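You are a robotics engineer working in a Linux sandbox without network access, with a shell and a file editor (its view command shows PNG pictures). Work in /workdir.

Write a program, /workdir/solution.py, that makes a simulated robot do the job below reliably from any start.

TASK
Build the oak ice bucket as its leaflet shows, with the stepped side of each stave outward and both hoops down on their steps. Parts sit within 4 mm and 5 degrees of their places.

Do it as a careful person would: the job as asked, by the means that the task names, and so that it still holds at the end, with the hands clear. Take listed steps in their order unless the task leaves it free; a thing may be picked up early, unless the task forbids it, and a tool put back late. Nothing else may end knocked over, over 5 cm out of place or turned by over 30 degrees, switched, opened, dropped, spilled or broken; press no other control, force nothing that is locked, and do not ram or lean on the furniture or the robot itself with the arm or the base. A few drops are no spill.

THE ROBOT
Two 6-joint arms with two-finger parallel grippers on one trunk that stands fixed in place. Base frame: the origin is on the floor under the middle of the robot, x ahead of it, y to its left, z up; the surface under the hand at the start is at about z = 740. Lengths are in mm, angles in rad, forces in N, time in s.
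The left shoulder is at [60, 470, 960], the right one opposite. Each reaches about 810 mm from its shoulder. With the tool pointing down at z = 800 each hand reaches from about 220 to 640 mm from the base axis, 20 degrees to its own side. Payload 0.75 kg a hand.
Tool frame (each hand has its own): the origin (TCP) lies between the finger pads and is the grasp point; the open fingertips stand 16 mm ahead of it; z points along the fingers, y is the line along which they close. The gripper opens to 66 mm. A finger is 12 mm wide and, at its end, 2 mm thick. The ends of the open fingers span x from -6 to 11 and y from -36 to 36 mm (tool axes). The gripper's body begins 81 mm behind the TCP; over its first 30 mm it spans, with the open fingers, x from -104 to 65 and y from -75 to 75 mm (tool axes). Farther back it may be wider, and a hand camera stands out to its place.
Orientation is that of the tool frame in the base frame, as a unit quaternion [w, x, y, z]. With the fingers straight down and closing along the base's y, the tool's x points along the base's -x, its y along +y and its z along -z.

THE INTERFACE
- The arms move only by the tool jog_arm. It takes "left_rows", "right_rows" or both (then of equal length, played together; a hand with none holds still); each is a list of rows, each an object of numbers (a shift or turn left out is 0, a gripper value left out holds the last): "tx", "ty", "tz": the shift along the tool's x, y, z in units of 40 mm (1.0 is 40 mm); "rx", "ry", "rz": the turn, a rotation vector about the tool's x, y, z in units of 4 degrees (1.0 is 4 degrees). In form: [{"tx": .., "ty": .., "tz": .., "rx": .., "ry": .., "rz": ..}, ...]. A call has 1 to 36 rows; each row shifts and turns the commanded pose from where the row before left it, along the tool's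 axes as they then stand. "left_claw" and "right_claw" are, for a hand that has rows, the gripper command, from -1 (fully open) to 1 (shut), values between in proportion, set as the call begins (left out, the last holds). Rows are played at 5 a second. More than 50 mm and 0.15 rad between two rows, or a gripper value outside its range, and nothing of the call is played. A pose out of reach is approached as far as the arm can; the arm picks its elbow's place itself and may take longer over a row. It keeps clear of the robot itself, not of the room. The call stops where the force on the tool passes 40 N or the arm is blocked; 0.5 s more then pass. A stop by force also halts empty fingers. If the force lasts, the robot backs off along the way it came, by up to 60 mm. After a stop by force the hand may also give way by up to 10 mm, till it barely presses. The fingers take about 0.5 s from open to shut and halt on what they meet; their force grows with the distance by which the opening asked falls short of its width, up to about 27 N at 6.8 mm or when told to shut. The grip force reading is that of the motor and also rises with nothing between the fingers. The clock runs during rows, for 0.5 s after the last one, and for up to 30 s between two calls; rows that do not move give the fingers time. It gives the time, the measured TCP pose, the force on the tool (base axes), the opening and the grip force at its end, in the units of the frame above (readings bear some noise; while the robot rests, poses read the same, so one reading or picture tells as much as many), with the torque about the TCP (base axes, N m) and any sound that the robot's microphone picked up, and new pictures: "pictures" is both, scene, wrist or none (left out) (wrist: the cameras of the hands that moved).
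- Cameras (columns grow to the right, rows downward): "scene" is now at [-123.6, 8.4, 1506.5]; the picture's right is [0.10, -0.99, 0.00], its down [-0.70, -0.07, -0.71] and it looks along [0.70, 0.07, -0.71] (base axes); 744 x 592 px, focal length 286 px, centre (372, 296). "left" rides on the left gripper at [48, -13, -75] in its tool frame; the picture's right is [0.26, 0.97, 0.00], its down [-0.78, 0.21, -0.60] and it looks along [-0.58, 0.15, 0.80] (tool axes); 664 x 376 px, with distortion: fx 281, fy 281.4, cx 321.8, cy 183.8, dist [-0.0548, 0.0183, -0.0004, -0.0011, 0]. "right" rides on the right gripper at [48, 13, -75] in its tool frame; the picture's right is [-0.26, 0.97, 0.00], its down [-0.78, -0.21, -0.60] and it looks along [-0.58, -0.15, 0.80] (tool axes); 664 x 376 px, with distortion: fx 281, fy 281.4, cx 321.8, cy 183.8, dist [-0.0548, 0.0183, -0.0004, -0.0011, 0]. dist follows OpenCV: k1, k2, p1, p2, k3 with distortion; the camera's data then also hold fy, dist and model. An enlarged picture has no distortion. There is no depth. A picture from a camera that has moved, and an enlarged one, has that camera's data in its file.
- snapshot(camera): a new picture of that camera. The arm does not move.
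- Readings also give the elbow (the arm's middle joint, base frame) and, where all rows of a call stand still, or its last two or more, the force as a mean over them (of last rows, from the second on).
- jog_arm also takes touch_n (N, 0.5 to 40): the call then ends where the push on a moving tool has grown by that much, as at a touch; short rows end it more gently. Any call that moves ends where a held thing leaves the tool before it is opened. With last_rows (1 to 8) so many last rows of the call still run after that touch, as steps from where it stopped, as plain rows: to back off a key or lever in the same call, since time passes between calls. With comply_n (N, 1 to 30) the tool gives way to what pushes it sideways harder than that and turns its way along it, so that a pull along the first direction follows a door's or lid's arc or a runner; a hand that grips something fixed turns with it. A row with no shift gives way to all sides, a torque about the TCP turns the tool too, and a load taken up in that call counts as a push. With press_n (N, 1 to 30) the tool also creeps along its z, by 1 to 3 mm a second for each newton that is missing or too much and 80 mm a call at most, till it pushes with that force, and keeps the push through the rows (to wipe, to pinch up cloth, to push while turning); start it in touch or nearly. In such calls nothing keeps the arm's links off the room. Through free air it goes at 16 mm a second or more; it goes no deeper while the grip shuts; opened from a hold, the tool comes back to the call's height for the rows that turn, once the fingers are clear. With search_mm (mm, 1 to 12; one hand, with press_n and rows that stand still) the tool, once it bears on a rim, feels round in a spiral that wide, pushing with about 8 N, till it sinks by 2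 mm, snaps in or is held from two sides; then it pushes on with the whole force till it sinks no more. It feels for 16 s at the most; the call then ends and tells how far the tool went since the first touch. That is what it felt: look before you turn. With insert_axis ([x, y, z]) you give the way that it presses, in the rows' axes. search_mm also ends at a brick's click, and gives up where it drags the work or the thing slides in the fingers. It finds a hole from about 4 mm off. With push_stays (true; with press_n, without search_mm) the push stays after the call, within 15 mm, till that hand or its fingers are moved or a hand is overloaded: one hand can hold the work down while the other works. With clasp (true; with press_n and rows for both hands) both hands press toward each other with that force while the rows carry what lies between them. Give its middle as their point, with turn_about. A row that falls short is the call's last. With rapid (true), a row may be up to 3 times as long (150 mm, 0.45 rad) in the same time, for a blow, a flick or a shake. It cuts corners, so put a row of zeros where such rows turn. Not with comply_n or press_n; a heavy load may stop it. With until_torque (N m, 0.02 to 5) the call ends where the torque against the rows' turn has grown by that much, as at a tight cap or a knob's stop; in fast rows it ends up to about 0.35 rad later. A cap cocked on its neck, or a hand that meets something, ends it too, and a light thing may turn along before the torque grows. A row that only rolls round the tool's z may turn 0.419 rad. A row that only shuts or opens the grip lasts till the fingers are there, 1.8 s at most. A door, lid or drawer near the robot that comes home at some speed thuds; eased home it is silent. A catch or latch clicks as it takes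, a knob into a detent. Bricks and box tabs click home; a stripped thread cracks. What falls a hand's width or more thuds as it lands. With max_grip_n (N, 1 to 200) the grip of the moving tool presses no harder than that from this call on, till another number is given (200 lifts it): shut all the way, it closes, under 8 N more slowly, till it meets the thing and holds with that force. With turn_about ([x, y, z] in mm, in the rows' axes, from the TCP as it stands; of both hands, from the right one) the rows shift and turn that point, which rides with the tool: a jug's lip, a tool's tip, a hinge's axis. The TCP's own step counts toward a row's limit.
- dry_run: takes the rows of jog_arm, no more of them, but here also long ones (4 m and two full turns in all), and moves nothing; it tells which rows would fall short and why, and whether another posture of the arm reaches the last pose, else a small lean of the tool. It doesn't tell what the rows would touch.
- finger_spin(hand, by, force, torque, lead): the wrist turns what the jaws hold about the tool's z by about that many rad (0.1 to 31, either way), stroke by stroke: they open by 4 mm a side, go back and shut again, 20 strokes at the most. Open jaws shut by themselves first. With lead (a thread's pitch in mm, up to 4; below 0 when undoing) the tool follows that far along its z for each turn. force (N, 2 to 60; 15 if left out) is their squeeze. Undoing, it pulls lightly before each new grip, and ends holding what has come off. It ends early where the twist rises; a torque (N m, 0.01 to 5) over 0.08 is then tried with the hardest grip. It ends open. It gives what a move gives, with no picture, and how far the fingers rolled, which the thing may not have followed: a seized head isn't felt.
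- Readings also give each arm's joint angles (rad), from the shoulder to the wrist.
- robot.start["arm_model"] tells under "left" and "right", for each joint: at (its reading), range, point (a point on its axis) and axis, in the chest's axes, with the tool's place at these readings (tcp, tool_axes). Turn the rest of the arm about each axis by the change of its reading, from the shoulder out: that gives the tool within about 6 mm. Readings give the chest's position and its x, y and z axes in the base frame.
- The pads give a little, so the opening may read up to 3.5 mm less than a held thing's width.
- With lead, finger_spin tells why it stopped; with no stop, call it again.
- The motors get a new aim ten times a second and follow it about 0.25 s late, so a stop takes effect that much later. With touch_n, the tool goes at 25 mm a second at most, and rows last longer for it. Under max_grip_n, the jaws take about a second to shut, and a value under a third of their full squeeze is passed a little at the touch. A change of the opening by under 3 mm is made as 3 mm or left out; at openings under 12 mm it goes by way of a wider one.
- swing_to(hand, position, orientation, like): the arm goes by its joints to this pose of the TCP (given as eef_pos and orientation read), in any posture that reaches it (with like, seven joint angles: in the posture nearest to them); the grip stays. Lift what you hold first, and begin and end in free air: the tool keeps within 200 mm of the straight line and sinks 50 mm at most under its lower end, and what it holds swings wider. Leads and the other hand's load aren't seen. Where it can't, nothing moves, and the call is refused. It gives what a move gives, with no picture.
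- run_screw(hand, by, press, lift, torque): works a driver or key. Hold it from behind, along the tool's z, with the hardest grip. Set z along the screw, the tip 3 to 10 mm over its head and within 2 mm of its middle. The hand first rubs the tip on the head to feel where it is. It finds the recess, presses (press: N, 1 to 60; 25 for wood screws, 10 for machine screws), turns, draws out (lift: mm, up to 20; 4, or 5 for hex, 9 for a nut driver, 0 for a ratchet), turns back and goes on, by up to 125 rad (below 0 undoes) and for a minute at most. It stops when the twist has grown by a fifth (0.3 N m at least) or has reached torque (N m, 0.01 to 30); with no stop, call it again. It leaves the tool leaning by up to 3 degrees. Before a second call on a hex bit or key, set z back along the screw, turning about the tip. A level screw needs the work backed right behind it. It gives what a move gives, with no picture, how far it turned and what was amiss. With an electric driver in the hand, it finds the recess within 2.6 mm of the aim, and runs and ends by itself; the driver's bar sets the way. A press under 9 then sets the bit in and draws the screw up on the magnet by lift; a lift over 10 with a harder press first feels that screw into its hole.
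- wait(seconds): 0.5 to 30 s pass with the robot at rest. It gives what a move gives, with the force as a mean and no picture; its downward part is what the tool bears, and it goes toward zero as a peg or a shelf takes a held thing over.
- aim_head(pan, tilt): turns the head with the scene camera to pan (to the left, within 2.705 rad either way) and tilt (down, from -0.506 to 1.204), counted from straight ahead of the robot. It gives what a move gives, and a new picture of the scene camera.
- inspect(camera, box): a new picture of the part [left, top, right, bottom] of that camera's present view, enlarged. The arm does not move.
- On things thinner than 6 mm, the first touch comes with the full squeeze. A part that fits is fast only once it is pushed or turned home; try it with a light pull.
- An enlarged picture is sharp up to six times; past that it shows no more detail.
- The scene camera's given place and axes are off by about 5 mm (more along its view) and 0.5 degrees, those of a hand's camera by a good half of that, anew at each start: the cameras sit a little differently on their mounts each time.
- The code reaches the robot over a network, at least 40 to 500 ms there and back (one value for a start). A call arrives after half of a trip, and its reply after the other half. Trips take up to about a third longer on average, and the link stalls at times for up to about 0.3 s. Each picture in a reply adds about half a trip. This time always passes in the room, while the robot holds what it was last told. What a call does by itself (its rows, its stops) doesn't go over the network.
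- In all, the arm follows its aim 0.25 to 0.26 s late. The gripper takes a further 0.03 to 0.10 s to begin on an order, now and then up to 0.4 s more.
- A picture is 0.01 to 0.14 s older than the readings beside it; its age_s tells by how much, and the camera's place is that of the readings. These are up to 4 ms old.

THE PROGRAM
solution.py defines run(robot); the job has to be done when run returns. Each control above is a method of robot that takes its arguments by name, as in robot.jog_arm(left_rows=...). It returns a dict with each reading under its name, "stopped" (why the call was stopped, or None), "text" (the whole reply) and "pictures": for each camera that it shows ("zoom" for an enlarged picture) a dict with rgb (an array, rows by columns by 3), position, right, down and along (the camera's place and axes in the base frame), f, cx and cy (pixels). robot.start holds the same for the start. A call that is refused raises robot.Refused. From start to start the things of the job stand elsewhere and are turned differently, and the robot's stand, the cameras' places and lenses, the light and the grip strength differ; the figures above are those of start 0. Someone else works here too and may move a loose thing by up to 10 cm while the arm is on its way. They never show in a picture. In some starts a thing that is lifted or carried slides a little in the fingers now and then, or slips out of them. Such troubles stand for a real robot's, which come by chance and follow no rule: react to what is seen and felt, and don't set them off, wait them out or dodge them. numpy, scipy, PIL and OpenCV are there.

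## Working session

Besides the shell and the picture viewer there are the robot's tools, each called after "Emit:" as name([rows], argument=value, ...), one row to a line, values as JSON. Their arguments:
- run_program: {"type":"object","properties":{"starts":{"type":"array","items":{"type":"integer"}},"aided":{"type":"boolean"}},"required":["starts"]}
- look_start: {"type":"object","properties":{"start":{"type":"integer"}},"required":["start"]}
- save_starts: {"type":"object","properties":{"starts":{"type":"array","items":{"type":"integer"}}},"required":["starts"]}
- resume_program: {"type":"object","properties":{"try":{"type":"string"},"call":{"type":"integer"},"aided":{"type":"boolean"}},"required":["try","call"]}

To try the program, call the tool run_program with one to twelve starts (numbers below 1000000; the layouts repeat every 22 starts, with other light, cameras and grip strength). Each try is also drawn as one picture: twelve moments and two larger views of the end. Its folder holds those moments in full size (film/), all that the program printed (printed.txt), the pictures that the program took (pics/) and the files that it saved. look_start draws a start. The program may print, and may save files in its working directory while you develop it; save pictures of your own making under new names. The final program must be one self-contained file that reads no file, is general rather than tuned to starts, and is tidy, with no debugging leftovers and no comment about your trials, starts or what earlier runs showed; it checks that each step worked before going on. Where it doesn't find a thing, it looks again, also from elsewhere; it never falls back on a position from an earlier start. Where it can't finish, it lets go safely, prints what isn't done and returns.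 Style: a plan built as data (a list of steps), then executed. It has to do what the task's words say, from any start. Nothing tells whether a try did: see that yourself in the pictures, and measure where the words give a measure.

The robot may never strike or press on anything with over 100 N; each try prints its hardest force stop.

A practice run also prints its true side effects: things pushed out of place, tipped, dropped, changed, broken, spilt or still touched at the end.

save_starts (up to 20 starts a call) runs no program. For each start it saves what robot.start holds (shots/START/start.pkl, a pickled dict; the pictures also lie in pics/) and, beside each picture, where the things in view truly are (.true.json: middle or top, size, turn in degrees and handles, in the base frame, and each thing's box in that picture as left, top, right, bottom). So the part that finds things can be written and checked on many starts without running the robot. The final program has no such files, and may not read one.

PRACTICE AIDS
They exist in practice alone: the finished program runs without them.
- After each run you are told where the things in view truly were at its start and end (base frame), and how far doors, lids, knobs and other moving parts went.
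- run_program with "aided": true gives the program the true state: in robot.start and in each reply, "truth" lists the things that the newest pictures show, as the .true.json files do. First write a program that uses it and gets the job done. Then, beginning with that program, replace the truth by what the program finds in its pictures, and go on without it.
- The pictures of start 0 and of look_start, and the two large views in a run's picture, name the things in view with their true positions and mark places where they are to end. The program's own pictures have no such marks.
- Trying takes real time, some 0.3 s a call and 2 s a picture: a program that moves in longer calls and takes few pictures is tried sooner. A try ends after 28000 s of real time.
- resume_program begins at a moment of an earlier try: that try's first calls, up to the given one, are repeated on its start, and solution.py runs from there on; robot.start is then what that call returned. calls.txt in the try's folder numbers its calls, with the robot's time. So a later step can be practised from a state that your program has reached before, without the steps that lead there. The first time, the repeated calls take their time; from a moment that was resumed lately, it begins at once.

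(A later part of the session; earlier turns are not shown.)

```bash
cd /workdir; cat src/p10_geometry.py src/p20_vision.py
```

```text
"""Builds the oak ice bucket: twelve staves, two hoops, the liner and the lid.

Lengths are in mm, angles in rad, poses are 4 x 4 matrices in the base frame.
"""
import collections
import contextlib
import copy
import functools
import itertools
from dataclasses import dataclass, replace

import cv2
import numpy as np
from scipy.spatial import ConvexHull, cKDTree
from scipy.spatial.transform import Rotation

# ---------------------------------------------------------------- geometry

UP = np.array([0.0, 0.0, 1.0])


def rot(vector):
    return cv2.Rodrigues(np.asarray(vector, float))[0]


def rot_x(angle):
    return rot([angle, 0, 0])


def rot_y(angle):
    return rot([0, angle, 0])


def rot_z(angle):
    return rot([0, 0, angle])


def rotvec(R):
    return Rotation.from_matrix(R).as_rotvec()


def frame(R=None, origin=(0, 0, 0)):
    T = np.eye(4)
    T[:3, 3] = origin
    if R is not None:
        T[:3, :3] = R
    return T


def shift(x=0.0, y=0.0, z=0.0):
    return frame(None, (x, y, z))


def inv(T):
    return frame(T[:3, :3].T, -T[:3, :3].T @ T[:3, 3])


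def apply(T, points):
    return np.asarray(points, float) @ T[:3, :3].T + T[:3, 3]


def norm(v):
    return np.linalg.norm(v, axis=-1)


def unit(v):
    v = np.asarray(v, float)
    return v / norm(v)[..., None]


def heading(v):
    return np.arctan2(v[1], v[0])


def nudge(T, x):
    """Poses shifted by x[:3] and turned about their origins by x[3:], in base axes."""
    T = T.copy()
    T[..., :3, 3] += x[..., :3]
    T[..., :3, :3] = Rotation.from_rotvec(x[..., 3:]).as_matrix() @ T[..., :3, :3]
    return T


def difference(A, B):
    """The nudge that takes pose A to pose B."""
    return np.r_[B[:3, 3] - A[:3, 3], rotvec(B[:3, :3] @ A[:3, :3].T)]


def alike(A, B, distance, angle):
    d = difference(A, B)
    return norm(d[:3]) < distance and norm(d[3:]) < angle


def mean_pose(poses):
    return frame(Rotation.from_matrix([T[:3, :3] for T in poses]).mean().as_matrix(),
                 np.mean([T[:3, 3] for T in poses], 0))


def about(point, R):
    """The motion that turns by R about a point."""
    return frame(R, point - R @ point)


def between(A, B, step=12.0, turn=0.06):
    """Poses along the straight way from A (left out) to B."""
    d = difference(A, B)
    count = max(1, int(np.ceil(max(norm(d[:3]) / step, norm(d[3:]) / turn))))
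    return [nudge(A, d * i / count) for i in range(1, count + 1)]


def adjust(misfits, prior, tolerances):
    """The unknowns, about as large as `prior`, that make the misfits small; outliers count little."""
    x = np.zeros(len(prior))
    for tolerance in tolerances:
        error = np.ravel(misfits(x * prior))
        J = np.array([np.ravel(misfits((x + 1e-4 * step) * prior)) - error for step in np.eye(len(x))]) / 1e-4
        weighted = J / (1 + (error / tolerance) ** 2)
        x -= np.linalg.solve(weighted @ J.T + np.eye(len(x)), weighted @ error + x)
    return x * prior


def ring(radius, z, count=48):
    angles = np.linspace(0, 2 * np.pi, count + 1)
    return np.c_[radius * np.cos(angles), radius * np.sin(angles), np.full(count + 1, z)]


def drum(centre, radius, low, high, count=12):
    return np.r_[ring(radius, low, count), ring(radius, high, count)] + [centre[0], centre[1], 0]


def corners(x, y, z):
    return np.array(list(itertools.product(x, y, z)), float)


def sides(hull):
    """The planes that bound a convex body, as outward normal and offset."""
    planes = ConvexHull(hull).equations
    return np.float32(planes[np.unique(planes[:, :3].round(3), axis=0, return_index=True)[1]])


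def surface(hulls, step=4.0):
    """Points spread over the faces of convex bodies."""
    points = []
    for hull in hulls:
        for a, b, c in hull[ConvexHull(hull).simplices]:
            count = int(max(norm(a - b), norm(b - c), norm(c - a)) / step) + 1
            i, j = np.triu_indices(count + 1)
            points.append(a + np.outer(j / count, b - a) + np.outer(i / count, c - b))
    points = np.concatenate(points)
    return np.float32(points[np.unique(np.rint(points / step), axis=0, return_index=True)[1]])


class Body:
    """Convex pieces that move together."""

    def __init__(self, hulls):
        self.vertices = np.concatenate(hulls)
        planes = [sides(hull) for hull in hulls]
        self.sides = np.array([np.resize(some, (max(map(len, planes)), 4)) for some in planes])

    def gap(self, T, cloud, limit=50.0):
        """How far the body at pose T stays from the points, up to a limit; below 0 if it takes some in."""
        M = np.float32(inv(T))
        local = M[:3, :3] @ cloud.T + M[:3, 3:]
        low, high = self.vertices.min(0)[:, None] - limit, self.vertices.max(0)[:, None] + limit
        local = local[:, ((local > low) & (local < high)).all(0)]
        return (self.sides[..., :3] @ local + self.sides[..., 3:]).max(1).min(initial=limit)

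    def height(self, T):
        return (T[..., 2, :3] @ self.vertices.T).min(-1) + T[..., 2, 3]


# -------------------------------------------------------------- kinematics

SIDE = {"left": 1, "right": -1}
UPPER_ARM, ELBOW_BEND, FOREARM, HAND = np.hypot(60, 300), np.arctan2(60, 300), 300.0, 200.0
JOINT_LOW = np.array([-3.05, -1.81, 0.035, -3.05, -1.83, -3.05])
JOINT_HIGH = np.array([3.05, 1.22, 3.10, 3.05, 2.19, 3.05])


def shoulder(side):
    return np.array([60.0, 470.0 * side, 960.0])


def chain(side, q):
    """The tool's pose, and a point and the axis of each joint."""
    base = shoulder(side)
    R1 = rot_z(-side * q[0])
    R2 = R1 @ rot_y(q[1])
    R3 = R2 @ rot_y(q[2] - np.pi / 2)
    R4 = R3 @ rot_x(-side * q[3])
    R5 = R4 @ rot_y(q[4])
    R6 = R5 @ rot_x(-side * q[5])
    elbow = base + R2 @ [60, 0, 300]
    wrist = elbow + FOREARM * R3[:, 0]
    tool = frame(np.array([-R6[:, 2], R6[:, 1], R6[:, 0]]).T, wrist + HAND * R6[:, 0])
    axes = [-side * R1[:, 2], R1[:, 1], R1[:, 1], -side * R3[:, 0], R4[:, 1], -side * R5[:, 0]]
    return tool, np.array([base, base, elbow, wrist, wrist, wrist]), np.array(axes)


def forward(side, q):
    return chain(side, q)[0]


def postures(side, T):
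    """All joint angles, elbow up, that put the tool at T."""
    d = T[:3, 3] - HAND * T[:3, 2] - shoulder(side)
    reach = norm(d)
    if not 120 < reach < UPPER_ARM + FOREARM - 0.2:
        return []
    waist = heading(d)
    lift = (np.pi / 2 - np.arctan2(d[2], np.hypot(d[0], d[1])) - ELBOW_BEND
            - np.arccos((UPPER_ARM ** 2 + reach ** 2 - FOREARM ** 2) / (2 * UPPER_ARM * reach)))
    elbow = np.arccos((reach ** 2 - UPPER_ARM ** 2 - FOREARM ** 2) / (2 * UPPER_ARM * FOREARM)) + ELBOW_BEND
    M = (rot_z(waist) @ rot_y(lift + elbow - np.pi / 2)).T @ (T[:3, [2, 1, 0]] * [1, 1, -1])
    found = [np.array([-side * waist, lift, elbow,
                       -side * np.arctan2(flip * M[1, 0], -flip * M[2, 0]),
                       flip * np.arccos(min(1.0, max(-1.0, M[0, 0]))),
                       -side * np.arctan2(flip * M[0, 1], flip * M[0, 2])]) for flip in (1, -1)]
    return [q for q in found if (q > JOINT_LOW).all() and (q < JOINT_HIGH).all()]


def nearest_posture(side, T, like):
    return min(postures(side, T), key=lambda q: np.abs(q - like).sum(), default=None)


def gravity_torque(side, q):
    """Rough torque of the arm's own weight about each joint, in N m."""
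    tool, points, axes = chain(side, q)
    links = [(0.8, (points[1] + points[2]) / 2, 2), (0.7, (points[2] + points[3]) / 2, 3),
             (0.8, apply(tool, [-12, 0, -120]), 6)]
    torque = np.zeros(6)
    for mass, centre, count in links:
        lever = centre - points[:count]
        torque[:count] += 9.81e-3 * mass * (lever[:, 0] * axes[:count, 1] - lever[:, 1] * axes[:count, 0])
    return torque
from p10_geometry import *
# ------------------------------------------------------------ edge matching

BINS = 16


def edge_kernel(angle):
    y, x = np.mgrid[-7:8, -7:8]
    across = x * np.cos(angle) + y * np.sin(angle)
    along = y * np.cos(angle) - x * np.sin(angle)
    kernel = across * np.exp(-0.5 * (across / 0.8) ** 2 - 0.5 * (along / 2.6) ** 2)
    return np.float32(kernel / (kernel * across).sum())


KERNELS = [edge_kernel(k * np.pi / BINS) for k in range(BINS)]


def peak_offset(before, peak, after):
    return 0.5 * (before - after) / np.minimum(before - 2 * peak + after, -1e-9)


def given_pose(picture):
    U, _, V = np.linalg.svd(np.c_[picture["right"], picture["down"], picture["along"]])
    return frame(U @ V, picture["position"])


class Camera:
    """A pinhole camera at a pose."""

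    def __init__(self, picture, pose):
        self.height, self.width = picture["rgb"].shape[:2]
        self.f = picture["f"]
        self.centre = np.array([picture["cx"], picture["cy"]]) - 0.5
        self.pose = pose

    @property
    def eye(self):
        return self.pose[:3, 3]

    def project(self, points):
        X = apply(inv(self.pose), points)
        return X[..., :2] / np.maximum(X[..., 2:], 5) * self.f + self.centre

    def rays(self, pixels):
        flat = (np.asarray(pixels) - self.centre) / self.f
        return unit(np.concatenate([flat, np.ones(flat.shape[:-1] + (1,))], -1) @ self.pose[:3, :3].T)

    def on_plane(self, pixels, z):
        rays = self.rays(pixels)
        return self.eye + rays * ((z - self.eye[2]) / np.minimum(rays[..., 2], -1e-3))[..., None]

    def scale(self, point):
        """Pixels to the millimetre at a point."""
        return self.f / ((point - self.eye) @ self.pose[:3, 2])

    def depths(self, hulls):
        """For every second pixel, how far off the nearest of these convex bodies is."""
        depth = np.full(((self.height + 1) // 2, (self.width + 1) // 2), np.inf, np.float32)
        for hull in hulls:
            local = apply(inv(self.pose), hull)
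            pixels = self.project(hull) / 2
            low, high = np.clip([pixels.min(0), pixels.max(0) + 2], 0, depth.shape[::-1]).astype(int)
            if local[:, 2].max() < 5 or (low == high).any():
                continue
            u, v = (np.float32((2 * np.arange(low[n], high[n]) + 0.5 - self.centre[n]) / self.f) for n in (0, 1))
            enter, leave = np.float32(1), np.float32(1e4)
            for a, b, c, d in sides(local):
                slope = a * u + (b * v + c)[:, None]
                cross = -d / np.where(slope == 0, 1e-9, slope)
                enter = np.where(slope < 0, np.maximum(enter, cross), enter)
                leave = np.where(slope < 0, leave, np.minimum(leave, cross))
            patch = depth[low[1]:high[1], low[0]:high[0]]
            np.minimum(patch, enter, out=patch, where=enter < leave)
        return depth


class View(Camera):
    """An undistorted picture reduced to its sharp edges; `hiders` are bodies that hide what lies behind them."""

    def __init__(self, picture, pose, hiders=()):
        super().__init__(picture, pose)
        self.rgb = picture["rgb"]
        self.given = given_pose(picture)
        self.depth = self.depths(hiders)
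        self.hidden = np.isfinite(self.depth).repeat(2, 0).repeat(2, 1)[:self.height, :self.width]
        self._find_edges()
        self._index_edges()
        self.edge_depth = self.depth[self.pixel[:, 1] // 2, self.pixel[:, 0] // 2]
        self.clear = np.isinf(self.edge_depth)

    def behind(self, hulls):
        """This view, knowing that these bodies hide what lies behind them."""
        view = copy.copy(self)
        view.depth = np.minimum(self.depth, self.depths(hulls))
        return view

    def moved(self, motion):
        view = copy.copy(self)
        view.pose = motion @ self.pose
        return view

    def besides(self, shape, T):
        """This view without what a thing hides, and without the thing's own edges."""
        view = self.behind(shape.placed(T))
        match = Match(self, shape, T[None])
        seen = match.length[0] > 0
        if seen.any():
            samples = np.c_[match.x[0], match.y[0]][seen]
            normals = np.c_[match.nx[0], match.ny[0]][seen]
            scale = match.scale[0, seen].mean()
            distance, near = cKDTree(samples).query(self.place, k=4, distance_upper_bound=4 * scale + 1)
            near = np.minimum(near, len(samples) - 1)
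            across = np.abs(((self.place[:, None] - samples[near]) * normals[near]).sum(-1))
            parallel = np.abs((self.normal[:, None] * normals[near]).sum(-1)) > 0.95
            own = (np.isfinite(distance) & parallel & (across < 0.8 + 0.7 * scale)).any(1)
            view.weight = np.where(own, 0.2 * self.weight, self.weight)
        return view

    def _find_edges(self):
        grey = np.sqrt(np.float32(self.rgb) @ np.float32([0.35, 0.5, 0.15]) + 12)
        response = np.array([cv2.filter2D(grey, -1, kernel) for kernel in KERNELS])
        noise = 1.48 * np.median(np.abs(response[2::4, ::3, ::3]))
        strong = np.maximum(response.max(0), -response.min(0)) > max(2 * noise, 0.02)
        y, x = np.array(np.nonzero(strong[5:-5, 5:-5])) + 5
        size = np.abs(response[:, y, x])
        k, n = size.argmax(0), np.arange(len(x))
        peak, sign = size[k, n], np.sign(response[k, y, x])
        angle = (k + peak_offset(size[k - 1, n], peak, size[(k + 1) % BINS, n])) * np.pi / BINS

        def beside(across, along=0):
            u = x + across * np.cos(angle) - along * np.sin(angle)
            v = y + across * np.sin(angle) + along * np.cos(angle)
            i, j = v.astype(int), u.astype(int)
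            u, v = u - j, v - i
            return sign * ((response[k, i, j] * (1 - u) + response[k, i, j + 1] * u) * (1 - v)
                           + (response[k, i + 1, j] * (1 - u) + response[k, i + 1, j + 1] * u) * v)

        before, after = beside(-1), beside(1)
        crest = (peak >= before) & (peak > after)
        x, y, k, peak, sign, angle, before, after = (
            a[crest] for a in (x, y, k, peak, sign, angle, before, after))
        flanks = np.array([beside(-2.2), beside(2.2)])
        sharpness = (peak - np.maximum(0, np.minimum(flanks, peak).mean(0))) / np.hypot(2.6 * noise, 0.07)
        halo = (flanks.min(0) < -3.5 * peak) | (np.minimum(beside(0, -3), beside(0, 3)) < 0.25 * peak)
        weight = sharpness ** 3 / (1 + sharpness ** 3) * ~halo
        keep = np.nonzero(weight > max(0.35, np.sort(weight)[-60000:].min(initial=1)))[0]
        normal = np.c_[np.cos(angle), np.sin(angle)]
        place = np.c_[x, y] + normal * peak_offset(before, peak, after)[:, None]
        # Edge 0 stands for "none near".
        self.pixel = np.r_[[[0, 0]], np.c_[x, y][keep]]
        self.place = np.float32(np.r_[[[-999, -999]], place[keep]])
        self.normal = np.float32(np.r_[[[1, 0]], normal[keep]])
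        self.angle, self.weight, self.contrast = (
            np.float32(np.r_[0, a[keep]]) for a in (angle % np.pi, weight, peak))

    def _index_edges(self):
        self.nearest = np.zeros((BINS, self.height, self.width), np.uint16)
        self.density = np.zeros((BINS, self.height // 4 + 1, self.width // 4 + 1), np.float32)
        for k in range(BINS):
            parallel = np.abs((self.angle * BINS / np.pi - k + BINS / 2) % BINS - BINS / 2) < 1.25
            parallel[0] = True
            edges = np.nonzero(parallel)[0]
            x, y = self.pixel[edges].T
            blank = np.ones((self.height, self.width), np.uint8)
            blank[y, x] = 0
            labels = cv2.distanceTransformWithLabels(blank, cv2.DIST_L2, 3, labelType=cv2.DIST_LABEL_PIXEL)[1]
            self.nearest[k] = np.r_[0, edges][labels]
            np.add.at(self.density[k], (y // 4, x // 4), self.weight[edges] / 16)
            self.density[k] = cv2.GaussianBlur(self.density[k], (0, 0), 2.5)


class Shape:
    """Samples along a solid's edges, with a table of the directions from which each is seen.

    A line is (points, window); a window (nx, ny, nz, low, high) limits the cosine between
    that normal and the way to the eye. Edges that fall within `merge` mm count as one.
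    With `windowed`, the windows alone say what is seen.
    """

    def __init__(self, lines, hulls, step=4.0, merge=0.0, windowed=False):
        samples, windows = [], []
        for points, window in lines:
            for a, b in itertools.pairwise(np.array(points, float)):
                count = max(1, round(norm(b - a) / step))
                samples += [np.r_[a + (b - a) * (i + 0.5) / count, unit(b - a), norm(b - a) / count]
                            for i in range(count)]
                windows += [window or (0, 0, 0, -1, 1)] * count
        samples, windows = np.float32(samples), np.float32(windows)
        self.points, self.tangents, self.lengths = samples[:, :3].copy(), samples[:, 3:6].copy(), samples[:, 6]
        self.hulls = [np.array(hull, float) for hull in hulls]
        turn, tilt = (np.mgrid[-36:36, 0:60].reshape(2, -1) + 0.5) * [[np.pi / 36], [np.pi / 60]]
        ways = np.float32(np.c_[np.cos(turn) * np.sin(tilt), np.sin(turn) * np.sin(tilt), np.cos(tilt)])
        facing = ways @ windows[:, :3].T
        seen = (facing > windows[:, 3]) & (facing < windows[:, 4])
        for hull in [] if windowed else self.hulls:
            seen &= self._misses(hull, ways)
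        self.seen = np.float32(seen)
        if merge:
            self.seen /= 1 + self._doubles(ways, step, merge)
        self.seen = np.float16(self.seen)

    def _misses(self, hull, ways):
        enter = np.full((len(ways), len(self.points)), 0.3, np.float32)
        leave = np.full_like(enter, 1e4)
        for plane in sides(hull):
            slope = ways @ plane[:3]
            slope[np.abs(slope) < 1e-5] = 1e-5
            cross = -(self.points @ plane[:3] + plane[3] + 0.12) / slope[:, None]
            enter[slope < 0] = np.maximum(enter[slope < 0], cross[slope < 0])
            leave[slope > 0] = np.minimum(leave[slope > 0], cross[slope > 0])
        return enter >= leave

    def _doubles(self, ways, step, merge):
        apart = self.points[:, None] - self.points
        along = np.abs((apart * self.tangents).sum(2))
        i, j = np.nonzero((np.abs(self.tangents @ self.tangents.T) > 0.9) & (along < 0.75 * step)
                          & (norm(apart) < 40) & (norm(np.cross(apart, self.tangents)) > 0.3))
        doubles = np.zeros_like(self.seen)
        for a, b in zip(i, j):
            gap = (ways @ np.cross(self.tangents[a], apart[a, b])) ** 2
            gap /= np.maximum(1 - (ways @ self.tangents[a]) ** 2, 1e-3)
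            overlap = min(1, 0.35 * (self.lengths[a] + self.lengths[b]) / (along[a, b] + 0.5 * step))
            doubles[:, a] += self.seen[:, b] * np.exp(-gap / merge ** 2) * overlap
        return doubles

    def visible(self, eyes):
        d = eyes[:, None] - self.points
        turn = np.minimum((np.arctan2(d[..., 1], d[..., 0]) + np.pi) * (36 / np.pi), 71).astype(int)
        tilt = np.minimum(np.arctan2(np.hypot(d[..., 0], d[..., 1]), d[..., 2]) * (60 / np.pi), 59).astype(int)
        return np.float32(self.seen[turn * 60 + tilt, np.arange(len(self.points))])

    def placed(self, T):
        return [apply(T, hull) for hull in self.hulls]


class Assembly(Shape):
    """Shapes matched as one; a part is (shape, pose, how much its edges count)."""

    def __init__(self, parts):
        self.parts = parts
        self.points = np.float32(np.concatenate([apply(T, shape.points) for shape, T, _ in parts]))
        self.tangents = np.float32(np.concatenate([shape.tangents @ T[:3, :3].T for shape, T, _ in parts]))
        self.lengths = np.concatenate([shape.lengths * share for shape, _, share in parts])
        self.hulls = [hull for shape, T, _ in parts for hull in shape.placed(T)]

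    def visible(self, eyes):
        return np.concatenate([shape.visible(apply(inv(T), eyes)) for shape, T, _ in self.parts], 1)


class Match:
    """A shape at n poses, projected into a view; each sample paired with the nearest like edge."""

    def __init__(self, view, shape, poses):
        self.view = view
        M = np.float32(inv(view.pose) @ poses)
        back = M[:, :3, :3].transpose(0, 2, 1)
        self.lever = shape.points @ back
        X, D = self.lever + M[:, None, :3, 3], shape.tangents @ back
        depth = np.maximum(X[..., 2], 10)
        self.u, self.v, self.scale = X[..., 0] / depth, X[..., 1] / depth, np.float32(view.f) / depth
        du, dv = D[..., 0] - self.u * D[..., 2], D[..., 1] - self.v * D[..., 2]
        length = np.hypot(du, dv) + 1e-6
        self.nx, self.ny = -dv / length, du / length
        self.x = self.u * np.float32(view.f) + np.float32(view.centre[0])
        self.y = self.v * np.float32(view.f) + np.float32(view.centre[1])
        i = np.clip(self.y + 0.5, 0, view.height - 1).astype(int)
        j = np.clip(self.x + 0.5, 0, view.width - 1).astype(int)
        k = np.rint(np.arctan2(self.ny, self.nx) * (BINS / np.pi)).astype(int) % BINS
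        self.cell = k, i // 4, j // 4
        self.visible = shape.visible(-(back @ M[:, :3, 3:])[..., 0])
        inside = ((i > 5) & (i < view.height - 6) & (j > 5) & (j < view.width - 6)
                  & (depth < view.depth[i // 2, j // 2] + 3))
        self.length = self.visible * inside * shape.lengths * np.minimum(length, 1)
        edge = view.nearest[k, i, j]
        dx, dy = view.place[edge, 0] - self.x, view.place[edge, 1] - self.y
        self.error = dx * self.nx + dy * self.ny
        self.miss = self.error ** 2 + 0.5 * np.maximum(np.abs(dy * self.nx - dx * self.ny) - 1.5, 0) ** 2
        self.strength = view.weight[edge] * (depth < view.edge_depth[edge] + 3)

    def normal_equations(self, sigma):
        """Robust least squares for a nudge of each pose, with edges trusted to sigma mm."""
        variance = np.maximum((sigma * self.scale) ** 2, 0.6)
        weight = 0.1 * self.length * self.strength / variance / (1 + self.miss / variance) ** 2
        slope = np.stack([self.nx, self.ny, -self.nx * self.u - self.ny * self.v], -1) * self.scale[..., None]
        R = np.float32(self.view.pose[:3, :3].T)
        J = np.concatenate([slope @ R, np.cross(self.lever, slope) @ R], -1)
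        weighted = (J * weight[..., None]).transpose(0, 2, 1)
        return weighted @ J, (weighted @ self.error[..., None])[..., 0]

    def hits(self, sigma):
        return self.strength * np.exp(-0.5 * self.miss / np.maximum(sigma * self.scale, 0.7) ** 2)

    def score(self, sigma):
        """Log odds that the edges come from the shape and not from chance."""
        chance = np.minimum(self.view.density[self.cell] * 2.5 * np.maximum(sigma * self.scale, 0.7) + 0.06, 1)
        return (self.length * np.log(0.45 + 0.55 * self.hits(sigma) / chance)).sum(-1)


LOOSE = (8, 8, 8, 0.2, 0.2, 0.2)
LEVEL = (8, 8, 0.01, 1e-5, 1e-5, 0.1)
FINE = (2, 1.2, 0.8, 0.5, 0.4, 0.3)


def refine(views, shape, poses, sigmas=FINE, freedom=LOOSE):
    """The poses drawn onto the edges, by no more than about `freedom`."""
    stiffness, moved = 1 / np.square(freedom), np.zeros((len(poses), 6))
    for sigma in sigmas:
        H, b = np.diag(stiffness), -stiffness * moved
        for view in views:
            dH, db = Match(view, shape, poses).normal_equations(sigma)
            H, b = H + dH, b + db
        step = np.linalg.solve(H, b[..., None])[..., 0]
        poses, moved = nudge(poses, step), moved + step
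    return poses


def score(views, shape, poses, sigma=0.4):
    return sum(Match(view, shape, poses).score(sigma) for view in views)


def support(views, shape, T):
    """The share of a shape's visible edges that the views show at this pose."""
    matches = [Match(view, shape, T[None]) for view in views]
    return sum((m.length * m.hits(0.5)).sum() for m in matches) / (40 + sum(m.length.sum() for m in matches))


def fit(views, shape, guess, spread, tries=24, rounds=2, freedom=LOOSE):
    """The best pose within about `spread` of the guess, and its score."""
    rng = np.random.default_rng(0)
    for n in range(rounds):
        jumps = rng.normal(size=(tries, 6)) * spread * np.linspace(0, 1, tries)[:, None] / (1 + n)
        poses = refine(views, shape, nudge(np.repeat(guess[None], tries, 0), jumps), freedom=freedom)
        scores = score(views, shape, poses)
        guess = poses[scores.argmax()]
    return guess, scores.max()


def shortlist(views, shape, poses, freedom=LOOSE, count=40):
    """The likeliest of many poses, drawn onto the edges."""
    rough = np.concatenate([score(views, shape, part, 2.0) for part in np.array_split(poses, len(poses) // 300 + 1)])
    return refine(views, shape, poses[np.argsort(-rough)[:count]], (3,) + FINE, freedom)


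def search(views, shape, poses, freedom=LOOSE, count=40):
    """The best pose near any of many."""
    poses = shortlist(views, shape, poses, freedom, count)
    return poses[score(views, shape, poses).argmax()]
```

```bash
cd /workdir; cat src/p30_parts.py src/p35_staves.py
```

```text
from p20_vision import *
# ------------------------------------------------------------------- parts

TABLE_Z = 740.0
TRAY_Z = 748.0
BOTTOM_HEIGHT = 26.0
SLOT_RING = 62.0
SLOTS = 12
STAVE_HALF = 62.0
SHOULDER = -48.2
STAVE_TOP = 110.2
STAVE_BACK = 58.95
STAVE_WEDGE = np.radians(14.7)
STAVE_PROFILE = [(71.9, SHOULDER), (71.9, -30.1), (69.0, -30.1), (69.0, 29.9),
                 (66.0, 29.9), (66.0, 58.0), (63.5, STAVE_HALF)]
TENON = (-8.75, 8.75), (-3.25, 3.25), (-STAVE_HALF, SHOULDER)


def box_edges(x, y, z):
    round_trip = [[x[0], y[0]], [x[1], y[0]], [x[1], y[1]], [x[0], y[1]], [x[0], y[0]]]
    return ([([p + [h] for p in round_trip], None) for h in z]
            + [([p + [z[0]], p + [z[1]]], None) for p in round_trip[:4]])


def stave_solid(pieces=4):
    """x runs across the stave, y to its stepped side, z from the tenon to the top."""
    def point(radius, side, z):
        return [radius * np.sin(side * STAVE_WEDGE), radius * np.cos(side * STAVE_WEDGE) - SLOT_RING, z]

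    def arc(radius, z):
        return [point(radius, side, z) for side in np.linspace(-1, 1, pieces + 1)]

    def back(z):
        return [point(STAVE_BACK, side, z) for side in (-1, 1)]

    rim = STAVE_PROFILE + [(STAVE_BACK, STAVE_HALF), (STAVE_BACK, SHOULDER), STAVE_PROFILE[0]]
    lines = [(arc(*p), None) for p in STAVE_PROFILE] + [(back(z), None) for z in (STAVE_HALF, SHOULDER)]
    lines += [([point(r, side, z) for r, z in rim], None) for side in (-1, 1)] + box_edges(*TENON)
    lines += [(back(STAVE_PROFILE[n][1]), (0, -1, 0, 0.2, 2)) for n in (2, 4)]
    hulls = [corners(*TENON)]
    for n in (0, 2, 4):
        for side in (-0.67, -0.33, 0, 0.33, 0.67):
            grazing = np.sin(side * STAVE_WEDGE), np.cos(side * STAVE_WEDGE), 0, -0.043, 0.043
            lines.append(([point(r, side, z) for r, z in STAVE_PROFILE[n:n + 2]], grazing))
        section = [(STAVE_PROFILE[n][0], SHOULDER)] + STAVE_PROFILE[n + 1:n + 3]
        hulls.append(sum((arc(*p) for p in section), []) + back(SHOULDER) + back(section[-1][1]))
    return lines, hulls


def long_edges(lines, hulls):
    return [([a, b], window) for points, window in lines for a, b in itertools.pairwise(points)
            if norm(np.subtract(a, b)) > 6], hulls


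def bottom_solid():
    """The origin is the middle of the top face; slot 0 lies along x."""
    slot = np.array(box_edges((SLOT_RING - 3.65, SLOT_RING + 3.65), (-9.25, 9.25), (0, 0))[0][0])
    lines = [(slot @ rot_z(k * 2 * np.pi / SLOTS).T, None) for k in range(SLOTS)]
    wood, foot = [(73.5, 0), (73.5, -16)], [(76, -16), (76, -BOTTOM_HEIGHT)]
    return (lines + [(ring(*r), None) for r in wood + foot],
            [np.concatenate([ring(*r) for r in rings]) for rings in (wood, foot)])


def rack_solid():
    """The origin is on the table under the rack's middle; the rails run along y."""
    boxes = [((-109, 109), (-108.5, 108.5), (0, 10))]
    boxes += [((x, x + 10.4), (-105, 105), (10, 24)) for row in (-75, 0, 75) for x in (row - 14, row + 3.6)]
    return [box_edges(*box)[1] for box in boxes], [corners(*box) for box in boxes]


def circle(radius, z, facing=0):
    """A level circle's lines: all round, or where a wall that faces out (1) or in (-1) shows them."""
    return [([a, b], (*facing * unit((a + b) * [1, 1, 0]), 0.03, 2) if facing else None)
            for a, b in itertools.pairwise(ring(radius, z, 72 if radius > 20 else 20))]


def tube_solid(inner, outer, height):
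    """The origin is the middle of the lower end."""
    lines = circle(outer, height) + circle(inner, height) + circle(outer, 0, 1)
    if height < inner:
        lines += circle(inner, 0, -1)
    lines += [([p, p + height * UP], (*unit(p), -0.08, 0.08)) for p in ring(outer, 0, 39)[1:]]
    edges = np.stack([ring(radius, z, 20) for radius in (inner + 0.5, outer + 0.5) for z in (0, height)], 1)
    return lines, [np.r_[a, b] for a, b in itertools.pairwise(edges)]


def lid_solid():
    """The origin is under the plug, on which the lid rests."""
    lines = circle(66, 16) + circle(66, 8, 1) + circle(10, 42.5) + circle(13, 39) + circle(12.5, 31, 1)
    return lines, [drum((0, 0), *size, 20) for size in ((66, 8, 16), (51, 0, 8), (13, 16, 42.5))]


@dataclass(eq=False)
class Round:
    """A round part: its circles as (radius, z), the height of its place over the bottom, and how to hold it.

    The fingers meet it at `grip` (radius, z), reach `depth` past that, and then stand `width` apart.
    """
    name: str
    shape: Shape
    circles: list
    place: float
    grip: tuple
    depth: float
    width: float

    def __post_init__(self):
        self.points = surface(self.shape.hulls, 5.0)


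def tube(name, inner, outer, height, place, depth):
    return Round(name, Shape(*tube_solid(inner, outer, height), step=7.0, windowed=True),
                 [(inner, height), (outer, height), (outer, 0)], place, ((inner + outer) / 2, height), depth,
                 outer - inner)


BLACK_HOOP = tube("black hoop", 69.5, 72.5, 18, 18, 11)
BRASS_HOOP = tube("brass hoop", 66.5, 69.5, 18, 78, 10)
LINER = tube("steel liner", 52, 55, 108, 0, 18)
LID = Round("lid", Shape(*lid_solid(), step=7.0, windowed=True), [(66, 16), (10, 42.5), (13, 39)], 100.5,
            (0, 36), 12, 26)
ROUNDS = [BLACK_HOOP, BRASS_HOOP, LINER, LID]
RACK = Shape(*rack_solid(), step=12.0)
STAVE = Shape(*stave_solid(), merge=1.3)
STAVE_SKETCH = Shape(*long_edges(*stave_solid(2)), step=13.0, merge=2.5)
BOTTOM = Shape(*bottom_solid(), step=6.0)


def seat(bottom, slot):
    """The pose of a stave that is home in this slot."""
    return bottom @ frame(rot_z(slot * 2 * np.pi / SLOTS - np.pi / 2)) @ shift(0, SLOT_RING, -SHOULDER)


def round_centres(view, rings, count, cell=2.0):
    """Likely middles (x, y) of level circles, given as (radius, z), best first."""
    votes = np.zeros((600, 900), np.float32)
    corner = np.array([0.0, -900.0])
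    tangent = view.normal[:, ::-1] * [-1, 1]
    for radius, z in rings:
        at = view.on_plane(view.place, z)[:, :2]
        along = view.on_plane(view.place + tangent, z)[:, :2] - at
        for sense in (-1, 1):
            spot = np.rint((at + sense * radius * unit(along)[:, ::-1] * [-1, 1] - corner) / cell).astype(int)
            inside = ((spot >= 0) & (spot < votes.shape)).all(1)
            np.add.at(votes, tuple(spot[inside].T), (view.clear * view.weight * np.minimum(norm(along), 2))[inside])
    votes = cv2.GaussianBlur(votes, (0, 0), 1.5) - cv2.GaussianBlur(votes, (0, 0), 5)
    peaks = np.argwhere(votes == cv2.dilate(votes, np.ones((9, 9))))
    return peaks[np.argsort(-votes[tuple(peaks.T)])[:count]] * cell + corner


def slot_spots(view, scale):
    """Pixels at the middles of small dark patches."""
    grey = cv2.GaussianBlur(np.float32(view.rgb).mean(2), (0, 0), 1)
    around = cv2.morphologyEx(grey, cv2.MORPH_CLOSE, np.ones((int(12 * scale) | 1,) * 2))
    _, _, stats, middles = cv2.connectedComponentsWithStats(np.uint8((grey < 0.65 * around) & ~view.hidden))
    area = stats[:, cv2.CC_STAT_AREA] / scale ** 2
    return middles[(area > 20) & (area < 260)]


def on_slot_spots(view, centre):
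    """The bottom's pose from the dark patches that form a ring about this point, or None."""
    spots = slot_spots(view, max(0.3, view.scale(centre)))
    out = (view.on_plane(spots, centre[2]) - centre).T
    near = np.abs(np.hypot(out[0], out[1]) - SLOT_RING) < 12
    if near.sum() < 6:
        return None
    pitch = 2 * np.pi / SLOTS
    angles = heading(out[:, near])
    yaw = np.angle(np.exp(1j * SLOTS * angles).sum()) / SLOTS
    slots = ring(SLOT_RING, 0, SLOTS)[np.rint((angles - yaw) / pitch).astype(int) % SLOTS]
    guess = frame(rot_z(yaw), centre)
    return nudge(guess, adjust(lambda x: view.project(apply(nudge(guess, x), slots)) - spots[near],
                               np.array([20, 20, 20, 0.1, 0.1, 0.1]), (20, 8, 4, 2, 2)))


def find_bottom(view):
    """The bottom's pose and score, in a view whose own pose may be some degrees off."""
    top = TABLE_Z + BOTTOM_HEIGHT
    centres = round_centres(view, [(73.5, top), (SLOT_RING + 3.65, top), (SLOT_RING - 3.65, top)], 6)
    guesses = [on_slot_spots(view, np.r_[centre, top]) for centre in centres]
    fits = [fit([view], BOTTOM, guess, [1.5, 1.5, 3, 0.02, 0.02, 0.01]) for guess in guesses if guess is not None]
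    return max(fits, key=lambda found: found[1], default=(None, 0))


def find_rounds(view, parts):
    """Pose and score of each of these round parts that the view shows standing on the tray or the table."""
    fits = []
    for part, z in itertools.product(parts, (TRAY_Z, TABLE_Z)):
        centres = round_centres(view, [(radius, z + height) for radius, height in part.circles], 6)
        poses = np.array([shift(x + dx, y + dy, z) for x, y in centres for dx in (-3, 0, 3) for dy in (-3, 0, 3)])
        poses = refine([view], part.shape, poses, freedom=LEVEL)
        fits += [(points, part, T) for points, T in zip(score([view], part.shape, poses), poses)]
    found = {}
    for points, part, T in sorted(fits, key=lambda entry: -entry[0]):
        if points > 150 and part.name not in found and all(norm((T - P)[:2, 3]) > 90 for P, _ in found.values()):
            found[part.name] = T, points
    return found
from p30_parts import *
# ------------------------------------------------------- finding the staves

STAVE_BODY = Body(STAVE.hulls)
STAVE_POINTS = surface(STAVE.hulls, 3.0)
RACK_POINTS = surface(RACK.hulls)


def find_rack(views, last=None):
    """The rack's pose, anywhere to the left or near where it last was; `last` if the views do not show it."""
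    grid = itertools.product(np.arange(380, 640, 4), np.arange(120, 420, 20), np.arange(-0.14, 0.15, 0.035))
    rough = [search(views[:1], RACK, np.array([frame(rot_z(yaw), (x, y, TABLE_Z)) for x, y, yaw in grid]), LEVEL)]
    rough += [] if last is None else [last]
    poses = np.array([T @ shift(x, y) for T in rough for x in (-75, 0, 75) for y in range(-40, 41, 4)])
    poses = np.array(rough + [search([view], RACK, poses, LEVEL, 20) for view in views])
    # Each camera may be slightly off, so each view has a fit of its own.
    fits = np.array([refine([view], RACK, poses, (3,) + FINE, LEVEL) for view in views])
    scores = np.array([score([view], RACK, fitted) for view, fitted in zip(views, fits)])
    best = np.maximum(scores, 0).sum(0).argmax()
    seen = scores[:, best] > (-np.inf if last is None else 200)
    return mean_pose(fits[seen, best][-2:]) if seen.any() else last


def stave_templates():
    """Looks of a stave for each slant to the camera, each hung on one of its two long outlines."""
    templates = {}
    middle = np.abs(STAVE_SKETCH.points[:, 2]) < 20
    for slant in np.radians([0, 14, 25, 33, 40, 46, 52, 57, 62, 67, -14, -25, -33, -40, -46, -52, -57, -62, -67]):
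        for roll in np.arange(16) * np.pi / 8:
            R = rot_y(np.pi / 2 - slant) @ rot_z(roll)
            points, tangents = STAVE_SKETCH.points @ R.T, STAVE_SKETCH.tangents @ R.T
            lengths = STAVE_SKETCH.visible(1e4 * R[2:])[0] * STAVE_SKETCH.lengths * norm(tangents[:, :2])
            seen = lengths > 2
            bins = np.rint(heading(tangents[seen].T) * BINS / np.pi).astype(np.int32)
            for sense in (-1, 1):
                x, y, _ = STAVE_SKETCH.points[np.argmax(np.where(middle, sense * points[:, 1], -99))]
                hang = frame(R) @ shift(-x, -y)
                samples = np.float32(hang @ np.c_[STAVE_SKETCH.points[seen], np.ones(seen.sum())].T)
                templates.setdefault(slant, []).append((hang, samples, bins, np.float32(lengths[seen])))
    return templates


TEMPLATES = stave_templates()


def edge_odds(view, sigma):
    """For each direction and every second pixel, the log odds that an outline runs there."""
    y, x = np.mgrid[0:view.height:2, 0:view.width:2]
    odds = np.zeros((BINS,) + x.shape, np.float32)
    for k, edge in enumerate(view.nearest[:, ::2, ::2]):
        miss = (view.place[edge, 0] - np.float32(x)) ** 2 + (view.place[edge, 1] - np.float32(y)) ** 2
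        hit = view.weight[edge] * np.exp(miss * np.float32(-0.5 / sigma ** 2))
        chance = 0.8 * cv2.GaussianBlur(hit, (0, 0), 2.5 * sigma) + 0.15
        odds[k] = np.log(0.45 + 0.55 * hit / chance) * ~view.hidden[::2, ::2]
    odds[:, [0, -1]] = odds[:, :, [0, -1]] = -0.2
    return odds


def straight_edges(view, wanted, scale):
    """Points on long straight edges, a few millimetres apart, and the edges' directions."""
    place, tangent = view.place[wanted], view.normal[wanted, ::-1] * [-1, 1]
    k = np.rint(view.angle[wanted] * BINS / np.pi).astype(int) % BINS
    support, direction = np.zeros(len(k)), np.zeros(tangent.shape)
    for along in np.linspace(-10, 10, 8) * scale:
        probe = place + tangent * along
        x, y = np.clip(probe + 0.5, 0, [view.width - 1, view.height - 1]).astype(int).T
        edge = view.nearest[k, y, x]
        weight = view.weight[edge] * (norm(view.place[edge] - probe) < 1 + 0.08 * abs(along))
        support += weight / 8
        direction += (weight * along)[:, None] * (view.place[edge] - place)
    order = np.argsort(-support)[:(support > 0.6).sum()]
    cells = np.c_[place[order] // (4 * scale), k[order] // 4]
    order = order[np.sort(np.unique(cells, axis=0, return_index=True)[1])[:2000]]
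    return place[order], unit(direction[order])


def stave_guesses(view, wanted, count=800):
    """Rough poses of staves that have an outline among the wanted edges."""
    scale = view.scale(view.on_plane(view.place[wanted].mean(0), TABLE_Z + 25))
    place, direction = straight_edges(view, wanted, scale)
    place, direction = np.r_[place, place], np.r_[direction, -direction]
    odds = edge_odds(view, 1.7 * scale)
    _, height, width = odds.shape
    odds = np.tile(odds.ravel(), 3)
    z = -view.rays(place)
    x = view.rays(place + direction) + z
    x = unit(x - z * (x * z).sum(1)[:, None])
    hooks = np.tile(np.eye(4), (len(place), 1, 1))
    hooks[:, :3, :3] = np.stack([x, np.cross(z, x), z], -1)
    first_bin = np.rint(np.arctan2(direction[:, 0], -direction[:, 1]) * BINS / np.pi).astype(np.int32) % BINS + BINS
    u, v = view.centre / 2 + 0.5
    lens = np.array([[view.f / 2, 0, u], [0, view.f / 2, v], [0, 0, 1]]) @ inv(view.pose)[:3]
    scores, poses = [np.zeros(0)], [hooks[:0]]
    for slant, templates in TEMPLATES.items():
        rise = np.abs(np.cos(slant) * x[:, 2] + np.sin(slant) * z[:, 2])
        some = (rise < 0.6) | (rise > 0.85)
        if not some.any():
            continue
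        placed = hooks[some]
        placed[:, :3, 3] = view.on_plane(place[some], TABLE_Z + 18 + 52 * rise[some])
        stack = np.float32(lens @ placed).transpose(1, 0, 2).reshape(-1, 4)
        table = []
        for _, samples, bins, lengths in templates:
            u, v, w = (stack @ samples).reshape(3, len(placed), -1)
            rows = (first_bin[some, None] - bins) * height + np.clip(v / w, 0, height - 1).astype(np.int32)
            table.append(odds.take(rows * width + np.clip(u / w, 0, width - 1).astype(np.int32), mode="clip") @ lengths)
        scores.append(np.max(table, 0) - 25 * np.minimum(rise, 1 - rise)[some])
        poses.append(placed @ np.array([hang for hang, *_ in templates])[np.argmax(table, 0)])
    poses = np.concatenate(poses)[np.argsort(-np.concatenate(scores))[:12 * count]]
    taken = collections.defaultdict(itertools.count)
    ranks = np.array([next(taken[tuple(cell)]) for cell in view.project(poses[:, :3, 3]) // (25 * scale)])
    return poses[ranks < 14][:count]


def distinct(poses, scores, count, distance, angle):
    """The best poses that differ from each other by this much."""
    poses, chosen = poses[np.argsort(-scores)], []
    while len(poses) and len(chosen) < count:
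        chosen.append(poses[0])
        change = poses - poses[0]
        poses = poses[(norm(change[:, :3, 3]) > distance) | (norm(norm(change[:, :3, :3])) > 1.41 * angle)]
    return np.array(chosen).reshape(-1, 4, 4)


def turned_about(T):
    """The four poses in which a stave fills about the same room."""
    return [T @ shift(y=2) @ frame(np.diag(signs)) @ shift(y=-2)
            for signs in ((1, 1, 1), (-1, -1, 1), (-1, 1, -1), (1, -1, -1))]


def polish(views, T):
    """The best pose among a stave's turned and slightly moved versions."""
    rng = np.random.default_rng(0)
    poses = np.repeat(turned_about(T), (14, 6, 6, 6), 0)
    jumps = rng.normal(size=(len(poses), 6)) * [1, 1, 1, 0.015, 0.015, 0.015]
    jumps += np.outer(rng.normal(size=len(poses)), np.r_[4 * T[:3, 2], 0, 0, 0])
    jumps += np.outer(rng.normal(size=len(poses)), np.r_[0, 0, 0, 0.15 * T[:3, 2]])
    jumps[0] = 0
    poses = refine(views, STAVE, nudge(poses, jumps), FINE[:-1])
    return poses[score(views, STAVE, poses).argmax()]


def evidence(views, T):
    """A stave's score, less what a longer straight edge, as of the table, would give just as well."""
    here, *slid = score(views, STAVE, np.array([T @ shift(z=z) for z in (0, -40, 40)]))
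    return here - 1.3 * max(0, *slid)


def find_staves(views, wanted, solids, known=(), least=120):
    """Poses and scores of the staves that the views agree on, best first.

    `wanted` tells for points whether to look there; `solids` are points that no stave can hold.
    """
    guesses = [np.reshape(known, (-1, 4, 4))]
    for view in views:
        edges = wanted(view.on_plane(view.place, TABLE_Z + 20)) & view.clear & (view.weight > 0.3)
        poses = stave_guesses(view, edges) if edges.sum() > 50 else []
        if len(poses):
            poses = refine([view], STAVE_SKETCH, poses, (2.5, 1.6, 1.0, 0.7))
            poses = distinct(poses, score([view], STAVE_SKETCH, poses, 0.8), 120, 6, 0.3)
            rays = np.c_[unit(poses[:, :3, 3] - view.eye), np.zeros((len(poses), 3))]
            guesses += [nudge(poses, rays * depth) for depth in range(-24, 25, 8)]
    poses = refine(views, STAVE_SKETCH, np.concatenate(guesses), (3, 2, 1.3, 0.8))
    poses = distinct(poses, score(views, STAVE_SKETCH, poses, 0.8), 200, 3, 0.2)
    poses = refine(views, STAVE, poses, (1, 0.7, 0.5))
    found = []
    for _ in range(30):
        poses = poses[[-6 < STAVE_BODY.height(T) - TABLE_Z < 50 and STAVE_BODY.gap(T, solids, 1) > -2.5
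                       for T in poses]]
        scores = score(views, STAVE, poses) if len(poses) else np.zeros(1)
        if scores.max() < 0.7 * least:
            break
        T = polish(views, poses[scores.argmax()])
        poses = np.delete(poses, scores.argmax(), 0)
        if score(views, STAVE, T[None])[0] > least and STAVE_BODY.gap(T, solids, 1) > -2.5:
            if (points := evidence(views, T)) > least:
                found.append((T, points))
                solids = np.r_[solids, np.float32(apply(T, STAVE_POINTS))]
            views = [view.besides(STAVE, T) for view in views]
    return found
```

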